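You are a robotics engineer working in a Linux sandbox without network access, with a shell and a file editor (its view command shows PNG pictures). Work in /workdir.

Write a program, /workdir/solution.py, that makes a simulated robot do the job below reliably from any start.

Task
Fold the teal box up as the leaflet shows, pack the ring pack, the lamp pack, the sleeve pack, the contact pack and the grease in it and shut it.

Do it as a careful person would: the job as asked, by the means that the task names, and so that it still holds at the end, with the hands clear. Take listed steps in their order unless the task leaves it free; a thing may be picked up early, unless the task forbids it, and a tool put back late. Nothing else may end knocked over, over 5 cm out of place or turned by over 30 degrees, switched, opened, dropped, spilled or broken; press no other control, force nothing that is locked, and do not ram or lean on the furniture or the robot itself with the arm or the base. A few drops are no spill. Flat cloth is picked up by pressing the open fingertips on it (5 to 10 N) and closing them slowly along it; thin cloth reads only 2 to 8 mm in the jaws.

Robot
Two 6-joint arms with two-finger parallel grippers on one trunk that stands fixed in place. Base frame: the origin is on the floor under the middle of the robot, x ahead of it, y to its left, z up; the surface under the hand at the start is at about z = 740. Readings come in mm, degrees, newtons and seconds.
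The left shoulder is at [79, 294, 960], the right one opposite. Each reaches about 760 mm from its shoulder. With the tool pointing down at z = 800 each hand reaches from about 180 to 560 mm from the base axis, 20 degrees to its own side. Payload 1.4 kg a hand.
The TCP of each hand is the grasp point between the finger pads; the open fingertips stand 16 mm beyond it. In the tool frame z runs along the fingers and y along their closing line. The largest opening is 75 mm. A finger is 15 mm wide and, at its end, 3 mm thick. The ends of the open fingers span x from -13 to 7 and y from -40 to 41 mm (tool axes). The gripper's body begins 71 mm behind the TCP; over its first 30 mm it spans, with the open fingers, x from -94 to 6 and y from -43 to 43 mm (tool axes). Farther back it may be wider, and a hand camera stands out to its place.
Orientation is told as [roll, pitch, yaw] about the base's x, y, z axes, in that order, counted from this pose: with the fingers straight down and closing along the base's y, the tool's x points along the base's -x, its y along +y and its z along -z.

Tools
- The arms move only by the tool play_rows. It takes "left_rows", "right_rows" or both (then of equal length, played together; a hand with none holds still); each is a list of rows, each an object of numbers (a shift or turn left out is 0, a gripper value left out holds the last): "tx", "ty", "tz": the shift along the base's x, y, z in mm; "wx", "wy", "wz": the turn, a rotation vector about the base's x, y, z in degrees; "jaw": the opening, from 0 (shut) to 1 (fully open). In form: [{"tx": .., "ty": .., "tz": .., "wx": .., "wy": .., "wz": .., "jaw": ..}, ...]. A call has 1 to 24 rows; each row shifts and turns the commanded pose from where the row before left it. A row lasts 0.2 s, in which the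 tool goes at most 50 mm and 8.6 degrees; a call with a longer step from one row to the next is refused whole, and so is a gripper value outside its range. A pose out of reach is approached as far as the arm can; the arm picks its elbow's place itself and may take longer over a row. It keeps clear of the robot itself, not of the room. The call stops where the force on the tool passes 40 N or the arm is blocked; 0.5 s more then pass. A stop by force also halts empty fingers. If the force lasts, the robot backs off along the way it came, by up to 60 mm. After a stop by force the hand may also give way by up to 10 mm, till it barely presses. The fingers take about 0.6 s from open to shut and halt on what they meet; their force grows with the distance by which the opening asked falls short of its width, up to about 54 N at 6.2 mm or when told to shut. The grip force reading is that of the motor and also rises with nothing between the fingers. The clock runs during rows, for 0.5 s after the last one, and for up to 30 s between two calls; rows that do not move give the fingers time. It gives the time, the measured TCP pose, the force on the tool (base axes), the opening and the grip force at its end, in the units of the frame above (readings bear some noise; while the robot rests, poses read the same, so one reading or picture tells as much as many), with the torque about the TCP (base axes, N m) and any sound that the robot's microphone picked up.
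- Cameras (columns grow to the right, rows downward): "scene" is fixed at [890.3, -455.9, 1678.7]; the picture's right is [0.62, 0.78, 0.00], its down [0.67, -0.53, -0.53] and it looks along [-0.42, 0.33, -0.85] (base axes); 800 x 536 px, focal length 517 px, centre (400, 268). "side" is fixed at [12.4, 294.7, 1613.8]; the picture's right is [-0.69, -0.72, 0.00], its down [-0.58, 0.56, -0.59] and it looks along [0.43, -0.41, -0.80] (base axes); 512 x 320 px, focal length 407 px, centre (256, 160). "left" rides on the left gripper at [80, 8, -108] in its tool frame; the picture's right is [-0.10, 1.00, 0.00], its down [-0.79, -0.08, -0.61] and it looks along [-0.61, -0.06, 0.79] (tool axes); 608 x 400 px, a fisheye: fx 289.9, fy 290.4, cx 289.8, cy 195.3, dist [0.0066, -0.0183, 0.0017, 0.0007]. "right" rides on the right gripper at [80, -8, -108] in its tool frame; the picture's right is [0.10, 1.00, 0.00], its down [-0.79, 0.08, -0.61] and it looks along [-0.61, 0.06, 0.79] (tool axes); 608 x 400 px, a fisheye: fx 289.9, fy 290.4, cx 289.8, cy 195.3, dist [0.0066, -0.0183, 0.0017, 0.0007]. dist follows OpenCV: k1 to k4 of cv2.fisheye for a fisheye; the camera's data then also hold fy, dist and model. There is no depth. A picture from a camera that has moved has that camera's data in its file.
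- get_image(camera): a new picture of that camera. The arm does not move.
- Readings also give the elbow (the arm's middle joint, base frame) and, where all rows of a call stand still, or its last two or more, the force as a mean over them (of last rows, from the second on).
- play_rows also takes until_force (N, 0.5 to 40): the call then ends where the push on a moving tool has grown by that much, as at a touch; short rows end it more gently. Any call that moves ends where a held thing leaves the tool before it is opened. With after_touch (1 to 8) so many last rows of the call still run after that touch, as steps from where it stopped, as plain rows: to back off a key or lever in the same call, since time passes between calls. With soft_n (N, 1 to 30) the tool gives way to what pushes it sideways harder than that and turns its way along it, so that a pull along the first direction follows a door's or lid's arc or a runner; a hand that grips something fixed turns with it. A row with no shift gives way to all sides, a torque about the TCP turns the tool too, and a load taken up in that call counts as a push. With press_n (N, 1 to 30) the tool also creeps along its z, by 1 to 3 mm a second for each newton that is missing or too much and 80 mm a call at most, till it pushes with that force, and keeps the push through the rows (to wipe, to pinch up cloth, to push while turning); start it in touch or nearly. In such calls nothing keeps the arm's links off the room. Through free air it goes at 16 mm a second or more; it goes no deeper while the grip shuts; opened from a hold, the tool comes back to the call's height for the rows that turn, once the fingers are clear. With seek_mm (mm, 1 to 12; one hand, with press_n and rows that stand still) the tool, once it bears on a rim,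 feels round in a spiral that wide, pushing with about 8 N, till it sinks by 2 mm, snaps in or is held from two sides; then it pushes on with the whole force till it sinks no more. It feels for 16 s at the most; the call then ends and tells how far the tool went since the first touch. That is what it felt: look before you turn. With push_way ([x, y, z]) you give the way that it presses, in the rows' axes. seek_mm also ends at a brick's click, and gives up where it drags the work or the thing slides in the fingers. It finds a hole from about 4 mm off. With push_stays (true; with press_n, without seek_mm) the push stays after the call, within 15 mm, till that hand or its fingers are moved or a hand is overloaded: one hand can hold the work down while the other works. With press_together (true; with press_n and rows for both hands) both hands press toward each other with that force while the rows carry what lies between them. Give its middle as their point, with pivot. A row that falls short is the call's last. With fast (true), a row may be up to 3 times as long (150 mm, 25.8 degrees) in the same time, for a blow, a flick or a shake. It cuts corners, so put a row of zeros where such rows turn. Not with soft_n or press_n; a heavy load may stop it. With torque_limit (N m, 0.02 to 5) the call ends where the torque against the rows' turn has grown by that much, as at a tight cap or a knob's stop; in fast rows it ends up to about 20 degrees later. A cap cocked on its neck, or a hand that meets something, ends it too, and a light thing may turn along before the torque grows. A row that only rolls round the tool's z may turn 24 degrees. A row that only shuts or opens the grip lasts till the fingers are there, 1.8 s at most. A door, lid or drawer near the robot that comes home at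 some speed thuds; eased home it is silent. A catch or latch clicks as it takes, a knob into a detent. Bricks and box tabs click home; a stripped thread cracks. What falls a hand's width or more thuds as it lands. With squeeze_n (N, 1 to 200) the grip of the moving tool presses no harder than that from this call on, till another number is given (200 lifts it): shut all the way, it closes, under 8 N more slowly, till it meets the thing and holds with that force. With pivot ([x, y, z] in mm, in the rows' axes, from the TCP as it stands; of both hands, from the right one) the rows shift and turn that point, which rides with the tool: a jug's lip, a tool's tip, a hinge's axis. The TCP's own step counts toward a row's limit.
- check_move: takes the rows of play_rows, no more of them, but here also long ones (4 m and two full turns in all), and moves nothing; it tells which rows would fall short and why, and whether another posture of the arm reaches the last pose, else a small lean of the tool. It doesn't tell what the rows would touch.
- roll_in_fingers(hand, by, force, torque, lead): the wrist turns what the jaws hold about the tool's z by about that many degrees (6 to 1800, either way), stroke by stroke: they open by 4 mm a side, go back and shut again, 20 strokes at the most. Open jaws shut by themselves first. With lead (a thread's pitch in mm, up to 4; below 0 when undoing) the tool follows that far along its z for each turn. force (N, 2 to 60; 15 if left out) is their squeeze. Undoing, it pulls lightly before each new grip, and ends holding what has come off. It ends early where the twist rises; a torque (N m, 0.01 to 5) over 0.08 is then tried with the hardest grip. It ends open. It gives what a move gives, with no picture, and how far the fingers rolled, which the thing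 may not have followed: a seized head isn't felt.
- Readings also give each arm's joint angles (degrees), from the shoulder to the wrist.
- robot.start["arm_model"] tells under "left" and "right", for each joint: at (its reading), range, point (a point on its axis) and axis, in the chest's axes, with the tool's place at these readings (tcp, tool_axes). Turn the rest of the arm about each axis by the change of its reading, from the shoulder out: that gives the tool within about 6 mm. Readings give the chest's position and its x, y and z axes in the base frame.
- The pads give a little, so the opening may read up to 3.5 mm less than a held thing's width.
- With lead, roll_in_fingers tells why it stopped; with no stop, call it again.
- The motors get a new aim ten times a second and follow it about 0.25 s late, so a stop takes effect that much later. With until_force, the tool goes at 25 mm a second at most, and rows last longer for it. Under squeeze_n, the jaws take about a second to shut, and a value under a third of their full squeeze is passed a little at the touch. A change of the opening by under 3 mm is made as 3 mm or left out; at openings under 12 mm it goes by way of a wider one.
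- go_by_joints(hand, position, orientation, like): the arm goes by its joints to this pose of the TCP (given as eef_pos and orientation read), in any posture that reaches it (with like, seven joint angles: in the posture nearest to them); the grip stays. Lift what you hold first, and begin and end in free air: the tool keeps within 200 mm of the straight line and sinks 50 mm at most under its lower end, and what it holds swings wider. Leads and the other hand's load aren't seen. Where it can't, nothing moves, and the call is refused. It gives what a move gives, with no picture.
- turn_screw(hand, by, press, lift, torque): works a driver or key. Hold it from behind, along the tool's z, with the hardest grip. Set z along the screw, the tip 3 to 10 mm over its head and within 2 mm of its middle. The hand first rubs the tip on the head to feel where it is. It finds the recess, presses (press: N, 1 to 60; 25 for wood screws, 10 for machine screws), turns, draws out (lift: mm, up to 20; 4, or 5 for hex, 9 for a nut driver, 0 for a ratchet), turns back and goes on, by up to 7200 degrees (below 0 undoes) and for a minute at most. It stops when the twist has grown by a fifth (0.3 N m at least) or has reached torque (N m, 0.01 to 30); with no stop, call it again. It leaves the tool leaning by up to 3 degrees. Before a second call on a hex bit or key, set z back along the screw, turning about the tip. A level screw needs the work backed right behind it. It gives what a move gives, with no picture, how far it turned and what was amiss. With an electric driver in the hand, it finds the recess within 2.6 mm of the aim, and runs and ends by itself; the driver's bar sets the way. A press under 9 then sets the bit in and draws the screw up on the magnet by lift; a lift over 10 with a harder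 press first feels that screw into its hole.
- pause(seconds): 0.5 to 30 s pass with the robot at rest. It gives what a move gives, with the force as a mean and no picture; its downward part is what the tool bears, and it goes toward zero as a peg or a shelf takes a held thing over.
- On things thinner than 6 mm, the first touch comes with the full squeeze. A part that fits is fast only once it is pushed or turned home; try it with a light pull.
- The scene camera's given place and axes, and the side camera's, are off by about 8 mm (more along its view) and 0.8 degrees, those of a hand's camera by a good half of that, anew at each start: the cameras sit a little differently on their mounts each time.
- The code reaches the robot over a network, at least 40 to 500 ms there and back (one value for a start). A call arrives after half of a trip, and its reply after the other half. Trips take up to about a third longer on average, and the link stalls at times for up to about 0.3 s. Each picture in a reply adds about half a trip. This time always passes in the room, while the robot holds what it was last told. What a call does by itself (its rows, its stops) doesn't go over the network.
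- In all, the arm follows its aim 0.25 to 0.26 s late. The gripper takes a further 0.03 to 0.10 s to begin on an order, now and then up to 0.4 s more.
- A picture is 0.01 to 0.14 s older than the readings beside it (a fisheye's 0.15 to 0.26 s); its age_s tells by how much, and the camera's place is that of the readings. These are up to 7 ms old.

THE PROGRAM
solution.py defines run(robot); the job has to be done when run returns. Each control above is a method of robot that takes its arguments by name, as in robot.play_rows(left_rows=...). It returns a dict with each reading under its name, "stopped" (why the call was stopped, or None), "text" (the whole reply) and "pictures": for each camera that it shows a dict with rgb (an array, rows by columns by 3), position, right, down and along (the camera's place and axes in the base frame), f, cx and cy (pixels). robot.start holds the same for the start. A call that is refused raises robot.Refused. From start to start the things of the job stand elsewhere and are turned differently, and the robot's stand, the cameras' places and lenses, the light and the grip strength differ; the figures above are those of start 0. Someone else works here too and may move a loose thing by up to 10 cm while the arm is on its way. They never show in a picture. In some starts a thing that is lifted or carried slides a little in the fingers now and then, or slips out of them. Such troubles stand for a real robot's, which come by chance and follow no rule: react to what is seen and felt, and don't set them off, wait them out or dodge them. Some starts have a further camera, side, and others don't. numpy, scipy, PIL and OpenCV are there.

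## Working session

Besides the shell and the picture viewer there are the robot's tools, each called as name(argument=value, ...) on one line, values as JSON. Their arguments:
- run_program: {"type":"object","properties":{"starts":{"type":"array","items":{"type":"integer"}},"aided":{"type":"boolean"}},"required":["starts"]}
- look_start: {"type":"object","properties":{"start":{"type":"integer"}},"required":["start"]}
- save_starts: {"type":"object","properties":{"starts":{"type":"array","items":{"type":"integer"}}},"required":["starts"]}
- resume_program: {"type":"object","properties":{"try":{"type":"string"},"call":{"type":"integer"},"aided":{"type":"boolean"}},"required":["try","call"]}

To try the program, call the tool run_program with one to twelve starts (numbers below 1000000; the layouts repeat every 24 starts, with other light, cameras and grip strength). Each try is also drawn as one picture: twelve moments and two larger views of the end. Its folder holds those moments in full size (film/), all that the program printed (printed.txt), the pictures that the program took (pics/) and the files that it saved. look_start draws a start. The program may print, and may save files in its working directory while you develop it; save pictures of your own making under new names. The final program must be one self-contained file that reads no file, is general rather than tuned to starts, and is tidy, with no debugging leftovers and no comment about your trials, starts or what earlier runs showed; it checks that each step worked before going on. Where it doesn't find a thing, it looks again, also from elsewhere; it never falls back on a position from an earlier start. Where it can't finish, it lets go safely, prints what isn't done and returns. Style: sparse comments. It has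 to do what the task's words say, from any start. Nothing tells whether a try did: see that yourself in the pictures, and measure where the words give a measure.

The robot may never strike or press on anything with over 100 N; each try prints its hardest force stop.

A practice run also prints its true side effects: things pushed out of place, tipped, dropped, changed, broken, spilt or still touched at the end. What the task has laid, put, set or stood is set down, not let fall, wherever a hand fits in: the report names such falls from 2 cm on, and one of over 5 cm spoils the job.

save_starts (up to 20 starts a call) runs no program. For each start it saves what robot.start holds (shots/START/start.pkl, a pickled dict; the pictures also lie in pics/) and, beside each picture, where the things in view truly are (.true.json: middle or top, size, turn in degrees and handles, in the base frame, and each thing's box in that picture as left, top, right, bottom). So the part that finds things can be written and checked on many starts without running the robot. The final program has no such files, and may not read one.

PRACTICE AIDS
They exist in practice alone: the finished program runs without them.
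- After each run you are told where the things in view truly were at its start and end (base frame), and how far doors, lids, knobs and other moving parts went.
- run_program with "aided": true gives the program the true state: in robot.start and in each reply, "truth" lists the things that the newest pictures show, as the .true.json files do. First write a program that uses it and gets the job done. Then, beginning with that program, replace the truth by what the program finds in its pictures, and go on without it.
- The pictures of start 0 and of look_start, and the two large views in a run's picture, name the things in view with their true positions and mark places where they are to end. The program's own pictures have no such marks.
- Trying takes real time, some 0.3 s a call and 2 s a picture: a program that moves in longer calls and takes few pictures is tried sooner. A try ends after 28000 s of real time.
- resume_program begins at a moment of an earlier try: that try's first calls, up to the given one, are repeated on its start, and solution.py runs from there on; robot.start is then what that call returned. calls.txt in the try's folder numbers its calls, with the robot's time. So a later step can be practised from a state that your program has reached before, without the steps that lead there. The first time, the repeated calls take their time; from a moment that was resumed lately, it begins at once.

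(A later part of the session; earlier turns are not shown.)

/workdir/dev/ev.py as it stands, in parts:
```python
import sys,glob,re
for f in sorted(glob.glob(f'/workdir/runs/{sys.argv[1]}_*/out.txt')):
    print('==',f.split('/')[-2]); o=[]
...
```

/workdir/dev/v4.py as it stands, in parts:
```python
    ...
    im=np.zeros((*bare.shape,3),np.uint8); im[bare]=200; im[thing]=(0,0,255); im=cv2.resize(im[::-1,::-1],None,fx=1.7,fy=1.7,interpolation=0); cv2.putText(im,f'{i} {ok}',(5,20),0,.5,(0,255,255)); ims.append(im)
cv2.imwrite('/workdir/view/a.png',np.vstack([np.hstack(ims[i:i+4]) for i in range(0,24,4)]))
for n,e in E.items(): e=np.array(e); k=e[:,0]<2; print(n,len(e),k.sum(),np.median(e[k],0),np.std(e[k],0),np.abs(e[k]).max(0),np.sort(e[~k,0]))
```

run_program(starts=[0,6,8,9,17,20], aided=true)

```text
start 0: the program ran to its end; ended at 83 s after 43 calls; force stops 0; side effects: none; picture: runs/066_start0/film.png
truly, at the start (base frame, mm): teal box middle [464.0, -137.0, 741.0], turned -149.0 degrees; ring pack middle [296.0, 226.0, 750.0], turned 136.0 degrees; teal box inside top [465.0, -139.0, 743.0], turned -149.0 degrees; lamp pack middle [571.0, 108.0, 751.0], turned -140.0 degrees; sleeve pack middle [414.0, 221.0, 750.0], turned -38.0 degrees; contact pack middle [291.0, 35.0, 749.0], turned 37.0 degrees; grease middle [317.0, 124.0, 750.0], turned 35.0 degrees; teal box right front ear middle [297.0, -107.0, 741.0], turned to -0.0 degrees (shut 90.0, open 0.0); teal box right side middle [355.0, -204.0, 741.0], turned to 0.0 degrees (shut 90.0, open 0.0); teal box front wall middle [406.0, -40.0, 741.0], turned to -0.0 degrees (shut 90.0, open 0.0); teal box wall top middle [391.0, -15.0, 741.0], turned to -0.0 degrees (shut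 90.0, open 0.0); teal box inner wall middle [376.0, 10.0, 741.0], turned to -0.0 degrees (shut 90.0, open 0.0); green patch plug middle [369.0, 333.0, 745.0], turned -78.0 degrees; green patch lead middle [252.0, 367.0, 743.0]; teal box right back ear middle [413.0, -300.0, 741.0], turned to 0.0 degrees (shut 90.0, open 0.0); teal box left front ear middle [516.0, 25.0, 741.0], turned to -0.0 degrees (shut 90.0, open 0.0)
truly, at the end (base frame, mm): teal box middle [448.0, -190.0, 742.0], turned -164.0 degrees; ring pack middle [296.0, 226.0, 750.0], turned 136.0 degrees; teal box inside top [448.0, -192.0, 743.0], turned -164.0 degrees; lamp pack middle [571.0, 108.0, 751.0], turned -140.0 degrees; sleeve pack middle [414.0, 221.0, 750.0], turned -38.0 degrees; contact pack middle [266.0, 109.0, 749.0], turned 101.0 degrees; grease middle [491.0, 168.0, 751.0], turned -40.0 degrees; teal box inner wall middle [401.0, -24.0, 741.0], turned to 0.0 degrees (shut 90.0, open 0.0); teal box wall top middle [409.0, -52.0, 742.0], turned to -0.0 degrees (shut 90.0, open 0.0); teal box right front ear middle [294.0, -116.0, 742.0], turned to 0.0 degrees (shut 90.0, open 0.0); teal box front wall middle [417.0, -81.0, 742.0], turned to -0.0 degrees (shut 90.0, open 0.0); teal box right back ear middle [355.0, -333.0, 742.0], turned to 0.0 degrees (shut 90.0, open 0.0); teal box right lid wing middle [395.0, -438.0, 742.0], turned to 0.1 degrees (shut 90.0, open 0.0); teal box back wall middle [478.0, -299.0, 742.0], turned to -0.0 degrees (shut 90.0, open 0.0); teal box right side middle [324.0, -225.0, 742.0], turned to 0.0 degrees (shut 90.0, open 0.0); teal box lid middle [507.0, -403.0, 741.0], turned to 0.0 degrees (shut 90.0, open 0.0)
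truly, parts that move: teal box right front ear turns from 90 (shut) to 0 (open) degrees: -0 at the start, -0 to -0 on the way, 0 at the end; teal box right side turns from 90 (shut) to 0 (open) degrees: 0 at the start, 0 to 0 on the way, 0 at the end; teal box front wall turns from 90 (shut) to 0 (open) degrees: -0 at the start, -0 to -0 on the way, -0 at the end; teal box wall top turns from 90 (shut) to 0 (open) degrees: -0 at the start, -0 to -0 on the way, -0 at the end; teal box inner wall turns from 90 (shut) to 0 (open) degrees: -0 at the start, -0 to -0 on the way, 0 at the end; teal box right back ear turns from 90 (shut) to 0 (open) degrees: 0 at the start, 0 to 0 on the way, 0 at the end; teal box left front ear turns from 90 (shut) to 0 (open) degrees: -0 at the start, -0 to -0 on the way, 0 at the end; teal box back wall turns from 90 (shut) to 0 (open) degrees: -0 at the start, -0 to -0 on the way, -0 at the end

start 6: the program ran to its end; ended at 147 s after 73 calls; force stops 0; side effects: none; picture: runs/066_start6/film.png
truly, at the start (base frame, mm): teal box middle [528.0, -286.0, 741.0], turned 162.0 degrees; ring pack middle [369.0, -65.0, 750.0], turned 51.0 degrees; teal box inside top [528.0, -287.0, 743.0], turned 162.0 degrees; lamp pack middle [593.0, -9.0, 751.0], turned -178.0 degrees; sleeve pack middle [512.0, 82.0, 750.0], turned -125.0 degrees; contact pack middle [311.0, 108.0, 749.0], turned 90.0 degrees; grease middle [466.0, -10.0, 750.0], turned 24.0 degrees; teal box right side middle [406.0, -246.0, 741.0], turned to 0.0 degrees (shut 90.0, open 0.0); teal box right back ear middle [372.0, -354.0, 741.0], turned to 0.0 degrees (shut 90.0, open 0.0); teal box right front ear middle [441.0, -139.0, 741.0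], turned to -0.0 degrees (shut 90.0, open 0.0); teal box back wall middle [494.0, -393.0, 741.0], turned to -0.0 degrees (shut 90.0, open 0.0); teal box right lid wing middle [348.0, -463.0, 741.0], turned to 0.0 degrees (shut 90.0, open 0.0); teal box front wall middle [563.0, -178.0, 741.0], turned to -0.0 degrees (shut 90.0, open 0.0); green patch lead middle [323.0, 226.0, 743.0]; teal box wall top middle [572.0, -149.0, 741.0], turned to -0.0 degrees (shut 90.0, open 0.0); teal box lid middle [461.0, -496.0, 741.0], turned to 0.0 degrees (shut 90.0, open 0.0)
truly, at the end (base frame, mm): teal box middle [473.0, -194.0, 742.0], turned 178.0 degrees; ring pack middle [390.0, 155.0, 753.0], turned -24.0 degrees; teal box inside top [473.0, -196.0, 743.0], turned 178.0 degrees; lamp pack middle [302.0, 105.0, 751.0], turned 107.0 degrees; sleeve pack middle [512.0, 122.0, 750.0], turned 158.0 degrees; contact pack middle [378.0, 231.0, 749.0], turned 167.0 degrees; grease middle [602.0, 138.0, 751.0], turned 82.0 degrees; teal box right front ear middle [349.0, -77.0, 742.0], turned to -0.0 degrees (shut 90.0, open 0.0); teal box right back ear middle [342.0, -302.0, 742.0], turned to 0.1 degrees (shut 90.0, open 0.0); teal box right side middle [345.0, -190.0, 742.0], turned to 0.0 degrees (shut 90.0, open 0.0); teal box wall top middle [478.0, -51.0, 742.0], turned to -0.0 degrees (shut 90.0, open 0.0); teal box inner wall middle [479.0, -22.0, 742.0], turned to 0.1 degrees (shut 90.0, open 0.0); teal box back wall middle [469.0, -307.0, 742.0], turned to 0.0 degrees (shut 90.0, open 0.0); teal box front wall middle [477.0, -81.0, 742.0], turned to -0.0 degrees (shut 90.0, open 0.0); teal box right lid wing middle [348.0, -415.0, 742.0], turned to 0.0 degrees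 (shut 90.0, open 0.0); teal box lid middle [466.0, -415.0, 741.0], turned to -0.0 degrees (shut 90.0, open 0.0)
truly, parts that move: teal box right side turns from 90 (shut) to 0 (open) degrees: 0 at the start, 0 to 0 on the way, 0 at the end; teal box right back ear turns from 90 (shut) to 0 (open) degrees: 0 at the start, 0 to 0.1 on the way, 0.1 at the end; teal box right front ear turns from 90 (shut) to 0 (open) degrees: -0 at the start, -0 to -0 on the way, -0 at the end; teal box back wall turns from 90 (shut) to 0 (open) degrees: -0 at the start, -0 to -0 on the way, 0 at the end; teal box right lid wing turns from 90 (shut) to 0 (open) degrees: 0 at the start, 0 to 0 on the way, 0 at the end; teal box front wall turns from 90 (shut) to 0 (open) degrees: -0 at the start, -0 to -0 on the way, -0 at the end; teal box wall top turns from 90 (shut) to 0 (open) degrees: -0 at the start, -0 to -0 on the way, -0 at the end; teal box lid turns from 90 (shut) to 0 (open) degrees: 0 at the start, 0 to 0 on the way, -0 at the end

start 8: the program ran to its end; ended at 31 s after 18 calls; force stops 0; side effects: none; picture: runs/066_start8/film.png
truly, at the start (base frame, mm): teal box middle [505.0, 21.0, 741.0], turned 161.0 degrees; ring pack middle [612.0, 309.0, 750.0], turned -54.0 degrees; teal box inside top [505.0, 19.0, 743.0], turned 161.0 degrees; lamp pack middle [536.0, 373.0, 751.0], turned -38.0 degrees; sleeve pack middle [393.0, 244.0, 750.0], turned -137.0 degrees; contact pack middle [462.0, 310.0, 749.0], turned 155.0 degrees; grease middle [301.0, 219.0, 750.0], turned -89.0 degrees; teal box right back ear middle [347.0, -43.0, 741.0], turned to 0.0 degrees (shut 90.0, open 0.0); teal box right side middle [384.0, 63.0, 741.0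], turned to 0.0 degrees (shut 90.0, open 0.0); teal box right lid wing middle [320.0, -152.0, 741.0], turned to 0.0 degrees (shut 90.0, open 0.0); teal box right front ear middle [422.0, 169.0, 741.0], turned to -0.0 degrees (shut 90.0, open 0.0); teal box back wall middle [468.0, -86.0, 741.0], turned to -0.0 degrees (shut 90.0, open 0.0); green patch lead middle [287.0, 473.0, 743.0]; green patch plug middle [405.0, 439.0, 745.0], turned -78.0 degrees; teal box lid middle [432.0, -188.0, 741.0], turned to 0.0 degrees (shut 90.0, open 0.0); teal box front wall middle [543.0, 128.0, 741.0], turned to -0.0 degrees (shut 90.0, open 0.0)
truly, at the end (base frame, mm): teal box middle [453.0, -180.0, 742.0], turned -179.0 degrees; ring pack middle [612.0, 309.0, 750.0], turned -54.0 degrees; teal box inside top [453.0, -181.0, 743.0], turned -179.0 degrees; lamp pack middle [536.0, 373.0, 751.0], turned -38.0 degrees; sleeve pack middle [393.0, 244.0, 750.0], turned -137.0 degrees; contact pack middle [462.0, 310.0, 749.0], turned 155.0 degrees; grease middle [301.0, 219.0, 750.0], turned -89.0 degrees; teal box right front ear middle [322.0, -71.0, 742.0], turned to 0.0 degrees (shut 90.0, open 0.0); teal box right side middle [325.0, -183.0, 742.0], turned to -0.0 degrees (shut 90.0, open 0.0); teal box front wall middle [450.0, -66.0, 742.0], turned to 0.0 degrees (shut 90.0, open 0.0); teal box wall top middle [449.0, -37.0, 742.0], turned to 0.1 degrees (shut 90.0, open 0.0); teal box inner wall middle [449.0, -7.0, 742.0], turned to 0.1 degrees (shut 90.0, open 0.0); teal box back wall middle [456.0, -293.0, 742.0], turned to -0.0 degrees (shut 90.0, open 0.0); teal box lid middle [459.0, -401.0, 741.0], turned to 0.0 degrees (shut 90.0, open 0.0); teal box right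 back ear middle [328.0, -296.0, 742.0], turned to 0.0 degrees (shut 90.0, open 0.0); teal box right lid wing middle [341.0, -407.0, 742.0], turned to 0.1 degrees (shut 90.0, open 0.0)
truly, parts that move: teal box right back ear turns from 90 (shut) to 0 (open) degrees: 0 at the start, 0 to 0 on the way, 0 at the end; teal box right side turns from 90 (shut) to 0 (open) degrees: 0 at the start, 0 to 0 on the way, -0 at the end; teal box right lid wing turns from 90 (shut) to 0 (open) degrees: 0 at the start, 0 to 0.1 on the way, 0.1 at the end; teal box right front ear turns from 90 (shut) to 0 (open) degrees: -0 at the start, -0 to -0 on the way, 0 at the end; teal box back wall turns from 90 (shut) to 0 (open) degrees: -0 at the start, -0 to -0 on the way, -0 at the end; teal box lid turns from 90 (shut) to 0 (open) degrees: 0 at the start, 0 to 0 on the way, 0 at the end; teal box front wall turns from 90 (shut) to 0 (open) degrees: -0 at the start, -0 to -0 on the way, 0 at the end; teal box lid flap turns from 90 (shut) to 0 (open) degrees: 0 at the start, 0 to 0 on the way, 0 at the end

start 9: the program ran to its end; ended at 43 s after 28 calls; force stops 0; side effects: none; picture: runs/066_start9/film.png
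truly, at the start (base frame, mm): teal box middle [460.0, -162.0, 741.0], turned 168.0 degrees; ring pack middle [521.0, 155.0, 750.0], turned 33.0 degrees; teal box inside top [459.0, -164.0, 743.0], turned 168.0 degrees; lamp pack middle [466.0, 255.0, 751.0], turned -99.0 degrees; sleeve pack middle [315.0, 63.0, 750.0], turned -1.0 degrees; contact pack middle [351.0, 165.0, 749.0], turned -94.0 degrees; grease middle [385.0, 310.0, 750.0], turned 112.0 degrees; green patch plug middle [369.0, 404.0, 745.0], turned -78.0 degrees; teal box right side middle [334.0, -136.0, 741.0], turned to 0.0 degrees (shut 90.0, open 0.0); teal box right front ear middle [357.0, -26.0, 741.0], turned to -0.0 degrees (shut 90.0, open 0.0); green patch lead middle [252.0, 438.0, 743.0]; teal box right back ear middle [312.0, -246.0, 741.0], turned to 0.0 degrees (shut 90.0, open 0.0); teal box front wall middle [483.0, -51.0, 741.0], turned to -0.0 degrees (shut 90.0, open 0.0); teal box wall top middle [489.0, -22.0, 741.0], turned to -0.0 degrees (shut 90.0, open 0.0); teal box inner wall middle [495.0, 7.0, 741.0], turned to -0.0 degrees (shut 90.0, open 0.0); green patch plug middle [346.0, 516.0, 745.0], turned -78.0 degrees
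truly, at the end (base frame, mm): teal box middle [439.0, -194.0, 742.0], turned -176.0 degrees; ring pack middle [521.0, 155.0, 750.0], turned 33.0 degrees; teal box inside top [439.0, -196.0, 743.0], turned -176.0 degrees; lamp pack middle [466.0, 255.0, 751.0], turned -99.0 degrees; sleeve pack middle [275.0, 113.0, 750.0], turned -77.0 degrees; contact pack middle [351.0, 165.0, 749.0], turned -94.0 degrees; grease middle [385.0, 310.0, 750.0], turned 112.0 degrees; teal box right front ear middle [304.0, -90.0, 742.0], turned to -0.0 degrees (shut 90.0, open 0.0); teal box wall top middle [430.0, -51.0, 742.0], turned to 0.3 degrees (shut 90.0, open 0.0); teal box inner wall middle [428.0, -22.0, 742.0], turned to 0.1 degrees (shut 90.0, open 0.0); teal box front wall middle [432.0, -81.0, 742.0], turned to -0.0 degrees (shut 90.0, open 0.0); teal box right side middle [311.0, -202.0, 742.0], turned to 0.0 degrees (shut 90.0, open 0.0); teal box back wall middle [446.0, -307.0, 742.0], turned to -0.0 degrees (shut 90.0, open 0.0); teal box right back ear middle [318.0, -314.0, 742.0], turned to 0.0 degrees (shut 90.0, open 0.0); teal box lid middle [453.0, -415.0, 741.0], turned to 0.0 degrees (shut 90.0, open 0.0); teal box right lid wing middle [336.0, -426.0, 742.0], turned to 0.1 degrees (shut 90.0, open 0.0)
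truly, parts that move: teal box right side turns from 90 (shut) to 0 (open) degrees: 0 at the start, 0 to 0 on the way, 0 at the end; teal box right front ear turns from 90 (shut) to 0 (open) degrees: -0 at the start, -0 to -0 on the way, -0 at the end; teal box right back ear turns from 90 (shut) to 0 (open) degrees: 0 at the start, 0 to 0 on the way, 0 at the end; teal box front wall turns from 90 (shut) to 0 (open) degrees: -0 at the start, -0 to -0 on the way, -0 at the end; teal box wall top turns from 90 (shut) to 0 (open) degrees: -0 at the start, -0 to 0.3 on the way, 0.3 at the end; teal box inner wall turns from 90 (shut) to 0 (open) degrees: -0 at the start, -0 to 0.1 on the way, 0.1 at the end; teal box right lid wing turns from 90 (shut) to 0 (open) degrees: 0 at the start, 0 to 0.1 on the way, 0.1 at the end; teal box back wall turns from 90 (shut) to 0 (open) degrees: -0 at the start, -0 to -0 on the way, -0 at the end

start 17: the program ran to its end; ended at 141 s after 78 calls; force stops 0; side effects: none; picture: runs/066_start17/film.png
truly, at the start (base frame, mm): teal box middle [562.0, -289.0, 741.0], turned 170.0 degrees; ring pack middle [604.0, 41.0, 750.0], turned 50.0 degrees; teal box inside top [561.0, -291.0, 743.0], turned 170.0 degrees; lamp pack middle [318.0, -111.0, 751.0], turned -146.0 degrees; sleeve pack middle [528.0, 67.0, 750.0], turned -143.0 degrees; contact pack middle [410.0, -40.0, 749.0], turned -86.0 degrees; grease middle [426.0, 112.0, 750.0], turned 102.0 degrees; teal box right side middle [435.0, -267.0, 741.0], turned to 0.0 degrees (shut 90.0, open 0.0); blue patch lead middle [255.0, 418.0, 743.0]; teal box right front ear middle [454.0, -157.0, 741.0], turned to -0.0 degrees (shut 90.0, open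 0.0); blue patch plug middle [351.0, 496.0, 746.0], turned -78.0 degrees; blue patch plug middle [374.0, 384.0, 746.0], turned -78.0 degrees; purple patch plug middle [341.0, 541.0, 746.0], turned -78.0 degrees; green patch plug middle [382.0, 339.0, 745.0], turned -78.0 degrees; teal box right back ear middle [417.0, -378.0, 741.0], turned to 0.0 degrees (shut 90.0, open 0.0); green patch lead middle [287.0, 261.0, 743.0]
truly, at the end (base frame, mm): teal box middle [465.0, -193.0, 742.0], turned 180.0 degrees; ring pack middle [362.0, 167.0, 750.0], turned -16.0 degrees; teal box inside top [465.0, -195.0, 743.0], turned 180.0 degrees; lamp pack middle [334.0, 268.0, 751.0], turned 174.0 degrees; sleeve pack middle [581.0, 129.0, 750.0], turned 168.0 degrees; contact pack middle [276.0, 109.0, 749.0], turned -76.0 degrees; grease middle [504.0, 143.0, 751.0], turned 22.0 degrees; teal box right front ear middle [338.0, -81.0, 742.0], turned to -0.0 degrees (shut 90.0, open 0.0); teal box inner wall middle [466.0, -21.0, 742.0], turned to 0.0 degrees (shut 90.0, open 0.0); teal box wall top middle [466.0, -50.0, 742.0], turned to -0.0 degrees (shut 90.0, open 0.0); teal box right back ear middle [337.0, -306.0, 742.0], turned to 0.1 degrees (shut 90.0, open 0.0); teal box right side middle [337.0, -193.0, 742.0], turned to 0.0 degrees (shut 90.0, open 0.0); teal box front wall middle [466.0, -80.0, 742.0], turned to -0.0 degrees (shut 90.0, open 0.0); teal box back wall middle [465.0, -307.0, 742.0], turned to 0.0 degrees (shut 90.0, open 0.0); teal box right lid wing middle [347.0, -418.0, 742.0], turned to 0.0 degrees (shut 90.0, open 0.0); teal box lid middle [465.0, -415.0, 742.0], turned to -0.0 degrees (shut 90.0, open 0.0)
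truly, parts that move: teal box right side turns from 90 (shut) to 0 (open) degrees: 0 at the start, 0 to 0 on the way, 0 at the end; teal box right front ear turns from 90 (shut) to 0 (open) degrees: -0 at the start, -0 to -0 on the way, -0 at the end; teal box right back ear turns from 90 (shut) to 0 (open) degrees: 0 at the start, 0 to 0.1 on the way, 0.1 at the end; teal box right lid wing turns from 90 (shut) to 0 (open) degrees: 0 at the start, 0 to 0 on the way, 0 at the end; teal box back wall turns from 90 (shut) to 0 (open) degrees: -0 at the start, -0 to -0 on the way, 0 at the end; teal box lid turns from 90 (shut) to 0 (open) degrees: 0 at the start, 0 to 0 on the way, -0 at the end; teal box lid flap turns from 90 (shut) to 0 (open) degrees: 0 at the start, 0 to 0 on the way, 0 at the end; teal box left back ear turns from 90 (shut) to 0 (open) degrees: 0 at the start, 0 to 0 on the way, 0 at the end

start 20: the program ran to its end; ended at 86 s after 51 calls; force stops 0; side effects: none; picture: runs/066_start20/film.png
truly, at the start (base frame, mm): teal box middle [555.0, -210.0, 741.0], turned 158.0 degrees; ring pack middle [700.0, 116.0, 750.0], turned 114.0 degrees; teal box inside top [554.0, -211.0, 743.0], turned 158.0 degrees; lamp pack middle [499.0, 70.0, 751.0], turned -112.0 degrees; sleeve pack middle [434.0, 150.0, 750.0], turned -106.0 degrees; contact pack middle [321.0, 166.0, 749.0], turned -148.0 degrees; grease middle [360.0, -12.0, 750.0], turned 25.0 degrees; teal box right side middle [436.0, -161.0, 741.0], turned to 0.0 degrees (shut 90.0, open 0.0); teal box right back ear middle [394.0, -266.0, 741.0], turned to 0.0 degrees (shut 90.0, open 0.0); teal box right front ear middle [479.0, -57.0, 741.0], turned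 to -0.0 degrees (shut 90.0, open 0.0); blue patch lead middle [290.0, 453.0, 743.0]; teal box back wall middle [512.0, -315.0, 741.0], turned to -0.0 degrees (shut 90.0, open 0.0); teal box right lid wing middle [361.0, -373.0, 741.0], turned to 0.0 degrees (shut 90.0, open 0.0); blue patch plug middle [410.0, 420.0, 746.0], turned -78.0 degrees; blue patch plug middle [387.0, 531.0, 746.0], turned -78.0 degrees; teal box front wall middle [597.0, -105.0, 741.0], turned to -0.0 degrees (shut 90.0, open 0.0)
truly, at the end (base frame, mm): teal box middle [510.0, -182.0, 742.0], turned 168.0 degrees; ring pack middle [700.0, 116.0, 750.0], turned 114.0 degrees; teal box inside top [509.0, -184.0, 743.0], turned 168.0 degrees; lamp pack middle [511.0, 121.0, 751.0], turned -24.0 degrees; sleeve pack middle [417.0, 182.0, 750.0], turned 161.0 degrees; contact pack middle [321.0, 166.0, 749.0], turned -148.0 degrees; grease middle [513.0, 203.0, 751.0], turned -26.0 degrees; teal box right front ear middle [408.0, -45.0, 742.0], turned to -0.0 degrees (shut 90.0, open 0.0); teal box right side middle [384.0, -155.0, 742.0], turned to 0.0 degrees (shut 90.0, open 0.0); teal box lid middle [463.0, -398.0, 741.0], turned to 0.0 degrees (shut 90.0, open 0.0); teal box right lid wing middle [347.0, -377.0, 742.0], turned to 0.0 degrees (shut 90.0, open 0.0); teal box back wall middle [486.0, -293.0, 742.0], turned to -0.0 degrees (shut 90.0, open 0.0); teal box right back ear middle [361.0, -265.0, 742.0], turned to 0.0 degrees (shut 90.0, open 0.0); teal box front wall middle [533.0, -71.0, 742.0], turned to -0.0 degrees (shut 90.0, open 0.0); teal box lid flap middle [441.0, -499.0, 741.0], turned to -0.0 degrees (shut 90.0, open 0.0); teal box wall top middle [540.0, -42.0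, 742.0], turned to -0.0 degrees (shut 90.0, open 0.0)
truly, parts that move: teal box right side turns from 90 (shut) to 0 (open) degrees: 0 at the start, 0 to 0 on the way, 0 at the end; teal box right back ear turns from 90 (shut) to 0 (open) degrees: 0 at the start, 0 to 0 on the way, 0 at the end; teal box right front ear turns from 90 (shut) to 0 (open) degrees: -0 at the start, -0 to -0 on the way, -0 at the end; teal box back wall turns from 90 (shut) to 0 (open) degrees: -0 at the start, -0 to -0 on the way, -0 at the end; teal box right lid wing turns from 90 (shut) to 0 (open) degrees: 0 at the start, 0 to 0 on the way, 0 at the end; teal box front wall turns from 90 (shut) to 0 (open) degrees: -0 at the start, -0 to -0 on the way, -0 at the end; teal box lid turns from 90 (shut) to 0 (open) degrees: 0 at the start, 0 to 0 on the way, 0 at the end; teal box lid flap turns from 90 (shut) to 0 (open) degrees: 0 at the start, 0 to 0 on the way, -0 at the end
```

```bash
cd /workdir; cut -c1-190 runs/066_start0/out.txt | grep -v "^#.*survey"; for s in 6 8 9 17 20; do echo "--- $s"; grep -E "edge|find|fit|STOP|\['" runs/066_start$s/out.txt | cut -c1-130 | tr '\n' ';' | sed 's/  fit//g; s/  find//g; s/array//g'; echo; done
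```

```text
 fit None ok 261/0 e[-1.5 4.1 0. ] 
 fit left ok 203/2 e[-1.8 -4.4 0.4] 
 fit right ok 226/5 e[1.3 -2.7 0.6] 
 fit left ok 99/2 e[3.9 -4. 0.5] 
 fit right ok 182/2 e[3.2 -2.1 0.4] 
 fit left ok 177/2 e[3.2 -1.7 0.5] 
 fit right ok 155/2 e[3. -1.9 0.5] 
 fit left ok 64/0 e[3.1 -2.4 0.4] 
 fit right ok 199/8 e[2.8 -2.3 0.3] 
 fit left ok 214/5 e[3. -2.4 0.4] 
 fit right ok 217/7 e[3. -2.4 0.3] 
#13 park t=22 r[201 65 191] e[0 -1 1] F[4 -3 -2] o75/0 | 
edge (np.float64(-0.19999999999999984), 218) goods {'ri': array([-1, -1,  0]), 'gr': array([0, 0, 0]), 'sl': array([1, 0, 2]), 'co': array([ 1,  0, -1]), 'la': array([3, 2, 1])}
== 1 clearing the table after #13 real 1
#14 take_up t=24 l[-9 -302 89] e[0 0 -1] F[-1 1 0] o75/0 | 
#15 take_up t=26 l[-8 -302 41] e[1 1 3] F[0 0 0] o75/0 | gr=384,119,751
  find grease (array([386., 117.,  23.]), array([ 2, -2,  0]))
#17 rise t=28 l[-9 -304 108] e[0 -2 -2] F[1 0 -4] o75/0 | 
#18 take_up t=30 l[-62 -261 89] e[2 0 -1] F[2 -2 1] o75/0 | 
#19 take_up t=32 l[-62 -261 40] e[2 1 2] F[0 0 3] o75/0 | 
  find grease (array([384., 119.,  10.]), array([0, 0, 0]))
#21 take_up t=34 l[-61 -261 32] e[2 2 2] F[2 -3 2] o75/0 | 
#22 take_up t=35 l[-63 -264 7] e[0 0 0] F[0 0 1] o75/0 | 
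#23 take_up t=39 l[-63 -265 5] e[0 -1 -2] F[-1 2 2] o48/16 | 
#24 carry_to t=40 l[-61 -266 42] e[1 -2 -5] F[1 -5 -1] o48/16 | gr=383,120,788
#25 carry_to t=43 l[-180 -253 43] e[0 0 0] F[-4 5 -1] o48/17 | gr=491,167,790t1
#26 carry_to t=44 l[-180 -252 33] e[0 1 2] F[-1 0 0] o48/16 | gr=492,167,780
#27 carry_to t=46 l[-180 -253 3] e[0 0 0] F[0 0 2] o48/17 | gr=491,168,751
#28 carry_to t=49 l[-179 -254 92] e[1 -1 -6] F[0 -1 -3] o58/0 | 
#29 take_up t=53 l[56 -241 88] e[-3 -1 -2] F[0 -3 -1] o75/0 | 
#30 take_up t=55 l[58 -240 40] e[-1 0 2] F[1 0 1] o75/0 | 
  find contact pack (array([287.,  28.,  37.]), array([-4, -7,  0]))
#32 take_up t=56 l[66 -237 32] e[-1 -1 2] F[-1 -1 1] o75/0 | 
#33 take_up t=58 l[66 -235 7] e[0 2 0] F[-1 0 1] o75/0 | 
#34 take_up t=63 l[66 -236 5] e[0 0 -2] F[0 -2 1] o31/16 | 463,-136,211 co=292,32,749
#35 carry_to t=65 l[66 -237 44] e[0 -1 -3] F[0 0 -2] o31/16 | co=292,32,788
#36 carry_to t=67 l[48 -315 43] e[2 -1 0] F[0 3 0] o31/16 | co=264,108,787t1
#37 carry_to t=69 l[46 -314 34] e[0 0 3] F[1 2 0] o31/16 | co=266,108,778t1
#38 carry_to t=71 l[46 -314 4] e[0 0 1] F[1 1 6] o31/16 | co=266,109,749
#39 carry_to t=73 l[45 -315 93] e[-1 -1 -6] F[-1 3 -3] o41/0 | 
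== 2 sliding the blank into place after #39 real 4
#40 bring t=75 l[70 -169 94] e[0 1 1] F[0 1 0] o0/31 r[-45 129 94] e[5 -1 1] F[9 -3 -2] o0/39 | 
#41 bring t=81 l[62 -142 101] e[2 -1 -2] F[0 -3 -2] o0/31 r[78 179 99] e[-2 -3 -4] F[-7 5 -1] o0/38 | 448,-190,196 
#42 look t=83 r[67 136 173] e[-1 -2 -2] F[-3 0 0] o0/40 | 
Traceback (most recent call last):
  File "/workdir/dev/build.py", line 82, in work
    try: super().work(); print('DONE real',(time.time()-s.t0)/60)
         ~~~~~~~~~~~~^^
  File "solution.py", line 1403, in work
    self.fold_tray()
    ~~~~~~~~~~~~~~^^
  File "solution.py", line 1378, in fold_tray
    self.persist("sliding the blank into place", lambda: self.bring(x, *BENCH[1:]))
    ~~~~~~~~~~~~^^^^^^^^^^^^^^^^^^^^^^^^^^^^^^^^^^^^^^^^^^^^^^^^^^^^^^^^^^^^^^^^^^^
  File "/workdir/dev/build.py", line 39, in persist
    return super().persist(what,*a,**k)
           ~~~~~~~~~~~~~~~^^^^^^^^^^^^^
  File "solution.py", line 1361, in persist
    step()
    ~~~~^^
  File "solution.py", line 1378, in <lambda>
    self.persist("sliding the blank into place", lambda: self.bring(x, *BENCH[1:]))
                                                         ~~~~~~~~~~^^^^^^^^^^^^^^^
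  File "solution.py", line 1037, in bring
    self.look("right", 0, 160, 16 + np.linalg.norm(shift) / 6 + abs(spin) / 2)
    ~~~~~~~~~^^^^^^^^^^^^^^^^^^^^^^^^^^^^^^^^^^^^^^^^^^^^^^^^^^^^^^^^^^^^^^^^^
  File "solution.py", line 704, in look
    if self.fit(self.view(h), rough=moved > 15 or attempt > 0):
       ~~~~~~~~^^^^^^^^^^^^^^^^^^^^^^^^^^^^^^^^^^^^^^^^^^^^^^^
  File "/workdir/dev/build.py", line 47, in fit
    ok=super().fit(view,rough); b=s.T.get('teal box'); A=s.true_angles()
  File "solution.py", line 533, in fit
    for turn_no, scale in enumerate((30, 20, 14, 10) * rough + (8, 6, 5, 4, 3, 2, 2, 1.5, 1.5, 1.2)):
                                    ~~~~~~~~~~~~~~~~~^~~~~~~
TypeError: can't multiply sequence by non-int of type 'numpy.bool'
--- 6
 fit None ok 250/1 e[10.3 5.4 0.4] ; fit left ok 203/4 e[5.3 -0.8 0.6] ; fit right ok 226/8 e[0. -3.4 0.3] ; fit left ok 214/3 e[0.3 -2.4 0.3] ; fit right ok 165/6 e[1.3 -0.6 0.3] ; fit left ok 174/2 e[1.3 -0.5 0.4] ; fit right ok 165/18 e[0.7 -0.6 0.3] ; fit left ok 69/0 e[0.7 -1. 0.2] ; fit right ok 157/4 e[1.5 -0.9 0.3] ; fit left ok 214/2 e[1.9 -0.8 0.4] ; fit right ok 217/4 e[1.6 -0.7 0.3] ;edge (np.float64(-0.19999999999999984), 258) goods {'ri': ([1, 3, 0]), 'gr': ([0, 1, 0]), 'sl': ([-1,  2,  0]), 'co; contact pack (([309., 106.,  90.]), ([-2, -2,  0])); sleeve pack (([508.,  79.,  55.]), ([-4, -3,  0])); lamp pack (([584., -11.,   2.]), ([-9, -2,  0])); grease (([462., -11.,   7.]), ([-4, -1,  0])); ring pack (([366., -67.,  52.]), ([-3, -2,  1]));    if self.fit(self.view(h), rough=moved > 15 or attempt > 0):;  File "/workdir/dev/build.py", line 47, in fit;    ok=super().fit(view,rough); b=s.T.get('teal box'); A=s.true_angles();  File "solution.py", line 533, in fit;
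--- 8
 fit None ok 219/6 e[-1.2 16. -0.3] ; fit left ok 221/1 e[-0.1 2. -0.2] ; fit right ok 218/2 e[-1.5 -0.6 -0.4] ; fit left ok 224/9 e[0.8 -1.1 -0.4] ; fit right ok 180/2 e[0.4 -0.3 -0.5] ; fit left ok 187/7 e[0.2 -0.1 -0.1] ; fit right ok 113/0 e[0.2 0.1 -0.2] ; fit left ok 84/1 e[0.5 -0.3 -0.2] ; fit right ok 183/2 e[1.3 -0.2 -0. ] ; fit left ok 211/4 e[1.7 -0.3 -0. ] ; fit right ok 195/2 e[1.7 -0.1 0. ] ;edge (np.float64(-0.21999999999999986), 272) goods {'ri': ([-1,  3,  3]), 'gr': ([-1,  0,  0]), 'sl': ([0, 0, 2]), ;    if self.fit(self.view(h), rough=moved > 15 or attempt > 0):;  File "/workdir/dev/build.py", line 47, in fit;    ok=super().fit(view,rough); b=s.T.get('teal box'); A=s.true_angles();  File "solution.py", line 533, in fit;
--- 9
 fit None ok 260/5 e[1.2 0.3 0.2] ; fit left ok 224/2 e[-8. -2.2 0. ] ; fit right ok 230/6 e[-1. 1.8 0.5] ; fit left ok 186/4 e[0.8 0.8 0.4] ; fit right ok 166/3 e[0.5 0.4 0.4] ; fit left ok 151/3 e[1. 0.4 0.7] ; fit right ok 156/17 e[0.6 -0.2 0.7] ; fit left ok 35/0 e[1.2 -0.6 0.8] ; fit right ok 171/2 e[0.4 -0.6 0.7] ; fit left ok 134/1 e[0.5 -0.7 0.7] ; fit right ok 247/6 e[0.4 -0.7 0.5] ;edge (np.float64(-0.21999999999999986), 230) goods {'ri': ([2, 2, 0]), 'gr': ([-2,  2,  0]), 'sl': ([-1, -1,  0]), ; sleeve pack (([315.,  61.,  -0.]), ([ 0, -2,  1]));    if self.fit(self.view(h), rough=moved > 15 or attempt > 0):;  File "/workdir/dev/build.py", line 47, in fit;    ok=super().fit(view,rough); b=s.T.get('teal box'); A=s.true_angles();  File "solution.py", line 533, in fit;
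--- 17
 fit None ok 228/5 e[2.7 -18. 0. ] ; fit left ok 209/2 e[0.4 -2.3 0.5] ; fit right ok 228/5 e[2.8 2.8 0.6] ; fit left ok 136/3 e[4. 0.6 0.5] ; fit right ok 173/1 e[1. -1.3 0.3] ; fit left ok 206/1 e[1.3 -1. 0.4] ; fit right ok 156/14 e[0. -2.1 0.2] ; fit left ok 83/2 e[0.1 -2.7 0.2] ; fit right ok 169/2 e[0.3 -2.6 0.2] ; fit left ok 160/1 e[0. -2.8 0.2] ; fit right ok 231/3 e[-0.5 -2.6 0.1] ;edge (np.float64(-0.19999999999999984), 226) goods {'ri': ([ 0,  0, -1]), 'gr': ([2, 1, 0]), 'sl': ([-1,  0,  0]), ; grease (([424., 109.,  17.]), ([-2, -3,  0])); sleeve pack (([523.,  66.,  37.]), ([-5, -1,  0])); ring pack (([528.,  73.,  49.]), ([ 0,  1, -1])); ring pack (([525.,  70.,  49.]), ([-3, -2, -1])); contact pack (([410., -39.,  94.]), ([0, 1, 0])); lamp pack (([ 315., -113.,   34.]), ([-3, -2,  0]));    if self.fit(self.view(h), rough=moved > 15 or attempt > 0):;  File "/workdir/dev/build.py", line 47, in fit;    ok=super().fit(view,rough); b=s.T.get('teal box'); A=s.true_angles();  File "solution.py", line 533, in fit;
--- 20
 fit None ok 259/8 e[-11.9 -17.3 -0.6] ; fit left ok 217/3 e[2.2 -7.1 -0.2] ; fit right ok 224/4 e[-1.9 -4.5 -0.5] ; fit left ok 201/0 e[-1.6 -4.1 -0.5] ; fit right ok 175/1 e[-0.1 -3.1 -0.3] ; fit left ok 187/5 e[0.3 -2.1 -0.3] ; fit right ok 166/13 e[0.6 -1.7 -0.3] ; fit left ok 96/2 e[0.5 -1.7 -0.3] ; fit right ok 163/2 e[1.1 -1.7 -0.2] ; fit left ok 182/2 e[0.8 -1.8 -0.2] ; fit right ok 223/5 e[0.6 -1.8 -0.3] ;edge (np.float64(-0.19999999999999984), 272) goods {'ri': ([ 3, -1,  0]), 'gr': ([0, 1, 0]), 'sl': ([1, 1, 1]), 'co; sleeve pack (([433., 149.,  73.]), ([-1, -1, -1])); lamp pack (([499.,  69.,  67.]), ([ 0, -1, -1])); grease (([359., -14., -17.]), ([-1, -2,  0]));    if self.fit(self.view(h), rough=moved > 15 or attempt > 0):;  File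 "/workdir/dev/build.py", line 47, in fit;    ok=super().fit(view,rough); b=s.T.get('teal box'); A=s.true_angles();  File "solution.py", line 533, in fit;
```

```bash
cd /workdir && sed -i 's/(30, 20, 14, 10) \* rough + /(30, 20, 14, 10) * bool(rough) + /' src/c_vision.py && cat > dev/m.py <<'EOF'
import sys,glob,pickle,numpy as np,cv2
ims=[]
for d in sorted(glob.glob(f'/workdir/runs/{sys.argv[1]}_*')):
    bare,tall,goods,edge=pickle.load(open(d+'/map.pkl','rb')); im=np.zeros((*bare.shape,3),np.uint8); im[bare]=200; im[tall]=(0,0,200)
    for n,p in goods.items(): cv2.circle(im,(int((p[1]+650)/5),int((p[0]-120)/5)),4,(255,0,0),-1)
    im=cv2.resize(im[::-1,::-1],None,fx=2,fy=2,interpolation=0); cv2.putText(im,d[-7:],(5,20),0,.6,(0,255,255)); ims.append(im)
while len(ims)%3: ims.append(ims[0]*0)
cv2.imwrite('/workdir/view/a.png',np.vstack([np.hstack(ims[i:i+3]) for i in range(0,len(ims),3)]))
EOF
python3 dev/m.py 066; ls runs/066_start6/pics | grep png | tr '\n' ' '; grep -n -A12 "find ring" runs/066_start6/out.txt | cut -c1-130; grep -E "fetch" runs/066_start17/out.txt | cut -c1-130; grep -A8 "find lamp" runs/066_start6/out.txt | cut -c1-130
```

```text
000_left.png 000_right.png 000_scene.png 000_side.png 002_left.png 003_right.png 006_left.png 007_right.png 010_left.png 011_right.png 013_left.png 014_right.png 020_left.png 035_left.png 050_left.png 065_left.png 079_left.png 095_right.png 65:  find ring pack (array([366., -67.,  52.]), array([-3, -2,  1]))
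66-#61 take_up t=118 l[221 -162 33] e[-2 -2 3] F[-4 2 -1] o75/0 | 
67-#62 take_up t=120 l[223 -159 9] e[0 1 2] F[0 0 1] o75/0 | 
68-#63 take_up t=124 l[225 -160 4] e[2 1 -3] F[1 -1 0] o47/16 | 
69-#64 carry_to t=126 l[226 -160 41] e[1 0 -5] F[3 -2 -2] o47/17 | ri=369,-64,787
70-#65 carry_to t=129 l[268 -379 42] e[1 -1 0] F[-6 1 -2] o47/17 | ri=391,156,788
71-#66 carry_to t=130 l[266 -379 35] e[-1 -1 5] F[0 0 1] o47/17 | ri=393,155,782t1
72-#67 carry_to t=132 l[268 -378 6] e[1 1 4] F[1 0 5] o47/17 | ri=391,155,753t1
73-#68 carry_to t=135 l[267 -379 94] e[-1 -1 -7] F[-3 0 -2] o57/0 | ri=390,155,753t7
74-== 2 sliding the blank into place after #68 real 6
75-#69 bring t=137 l[68 -170 96] e[-2 0 3] F[11 -5 0] o0/44 r[-47 130 94] e[3 0 1] F[1 0 0] o0/41 | 
76-#70 bring t=143 l[284 -175 25] e[1 -3 -78] F[-1 -1 -2] o0/44 r[18 15 64] e[0 1 -39] F[4 2 -2] o0/40 | 473,-194,178 
77-#71 bring t=144 l[282 -173 101] e[-1 -2 -2] F[0 0 -2] o0/44 r[18 15 99] e[0 1 -4] F[0 -1 -2] o0/40 | 
#36 fetch t=59 l[20 -338 59] e[2 -1 -6] F[-3 0 0] o0/39 | 
#37 fetch t=64 l[98 -357 22] e[1 1 -88] F[1 1 0] o0/39 | ri=529,72,750
#38 fetch t=66 l[98 -358 104] e[1 0 -6] F[0 0 -2] o0/40 | ri=528,72,750
  find lamp pack (array([584., -11.,   2.]), array([-9, -2,  0]))
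#39 take_up t=75 l[32 -282 30] e[0 -2 0] F[10 -5 0] o75/0 | 
#40 take_up t=77 l[31 -279 13] e[-2 1 6] F[1 0 0] o75/0 | 
#41 take_up t=81 l[32 -279 8] e[0 0 1] F[2 -1 0] o39/16 | la=593,-8,751
#42 carry_to t=82 l[36 -282 42] e[4 -3 -9] F[-1 0 -3] o39/16 | la=589,-5,784t1
#43 carry_to t=85 l[344 -314 45] e[-1 -2 -1] F[-3 1 -2] o39/16 | la=299,114,784t15
#44 carry_to t=86 l[345 -313 36] e[-1 -2 2] F[1 0 2] o39/16 | la=300,113,775t15
#45 carry_to t=89 l[339 -307 13] e[-6 4 7] F[0 0 4] o39/16 | la=304,105,754t5
#46 carry_to t=92 l[341 -307 103] e[2 0 -5] F[-1 0 -2] o49/0 | la=302,105,751
```

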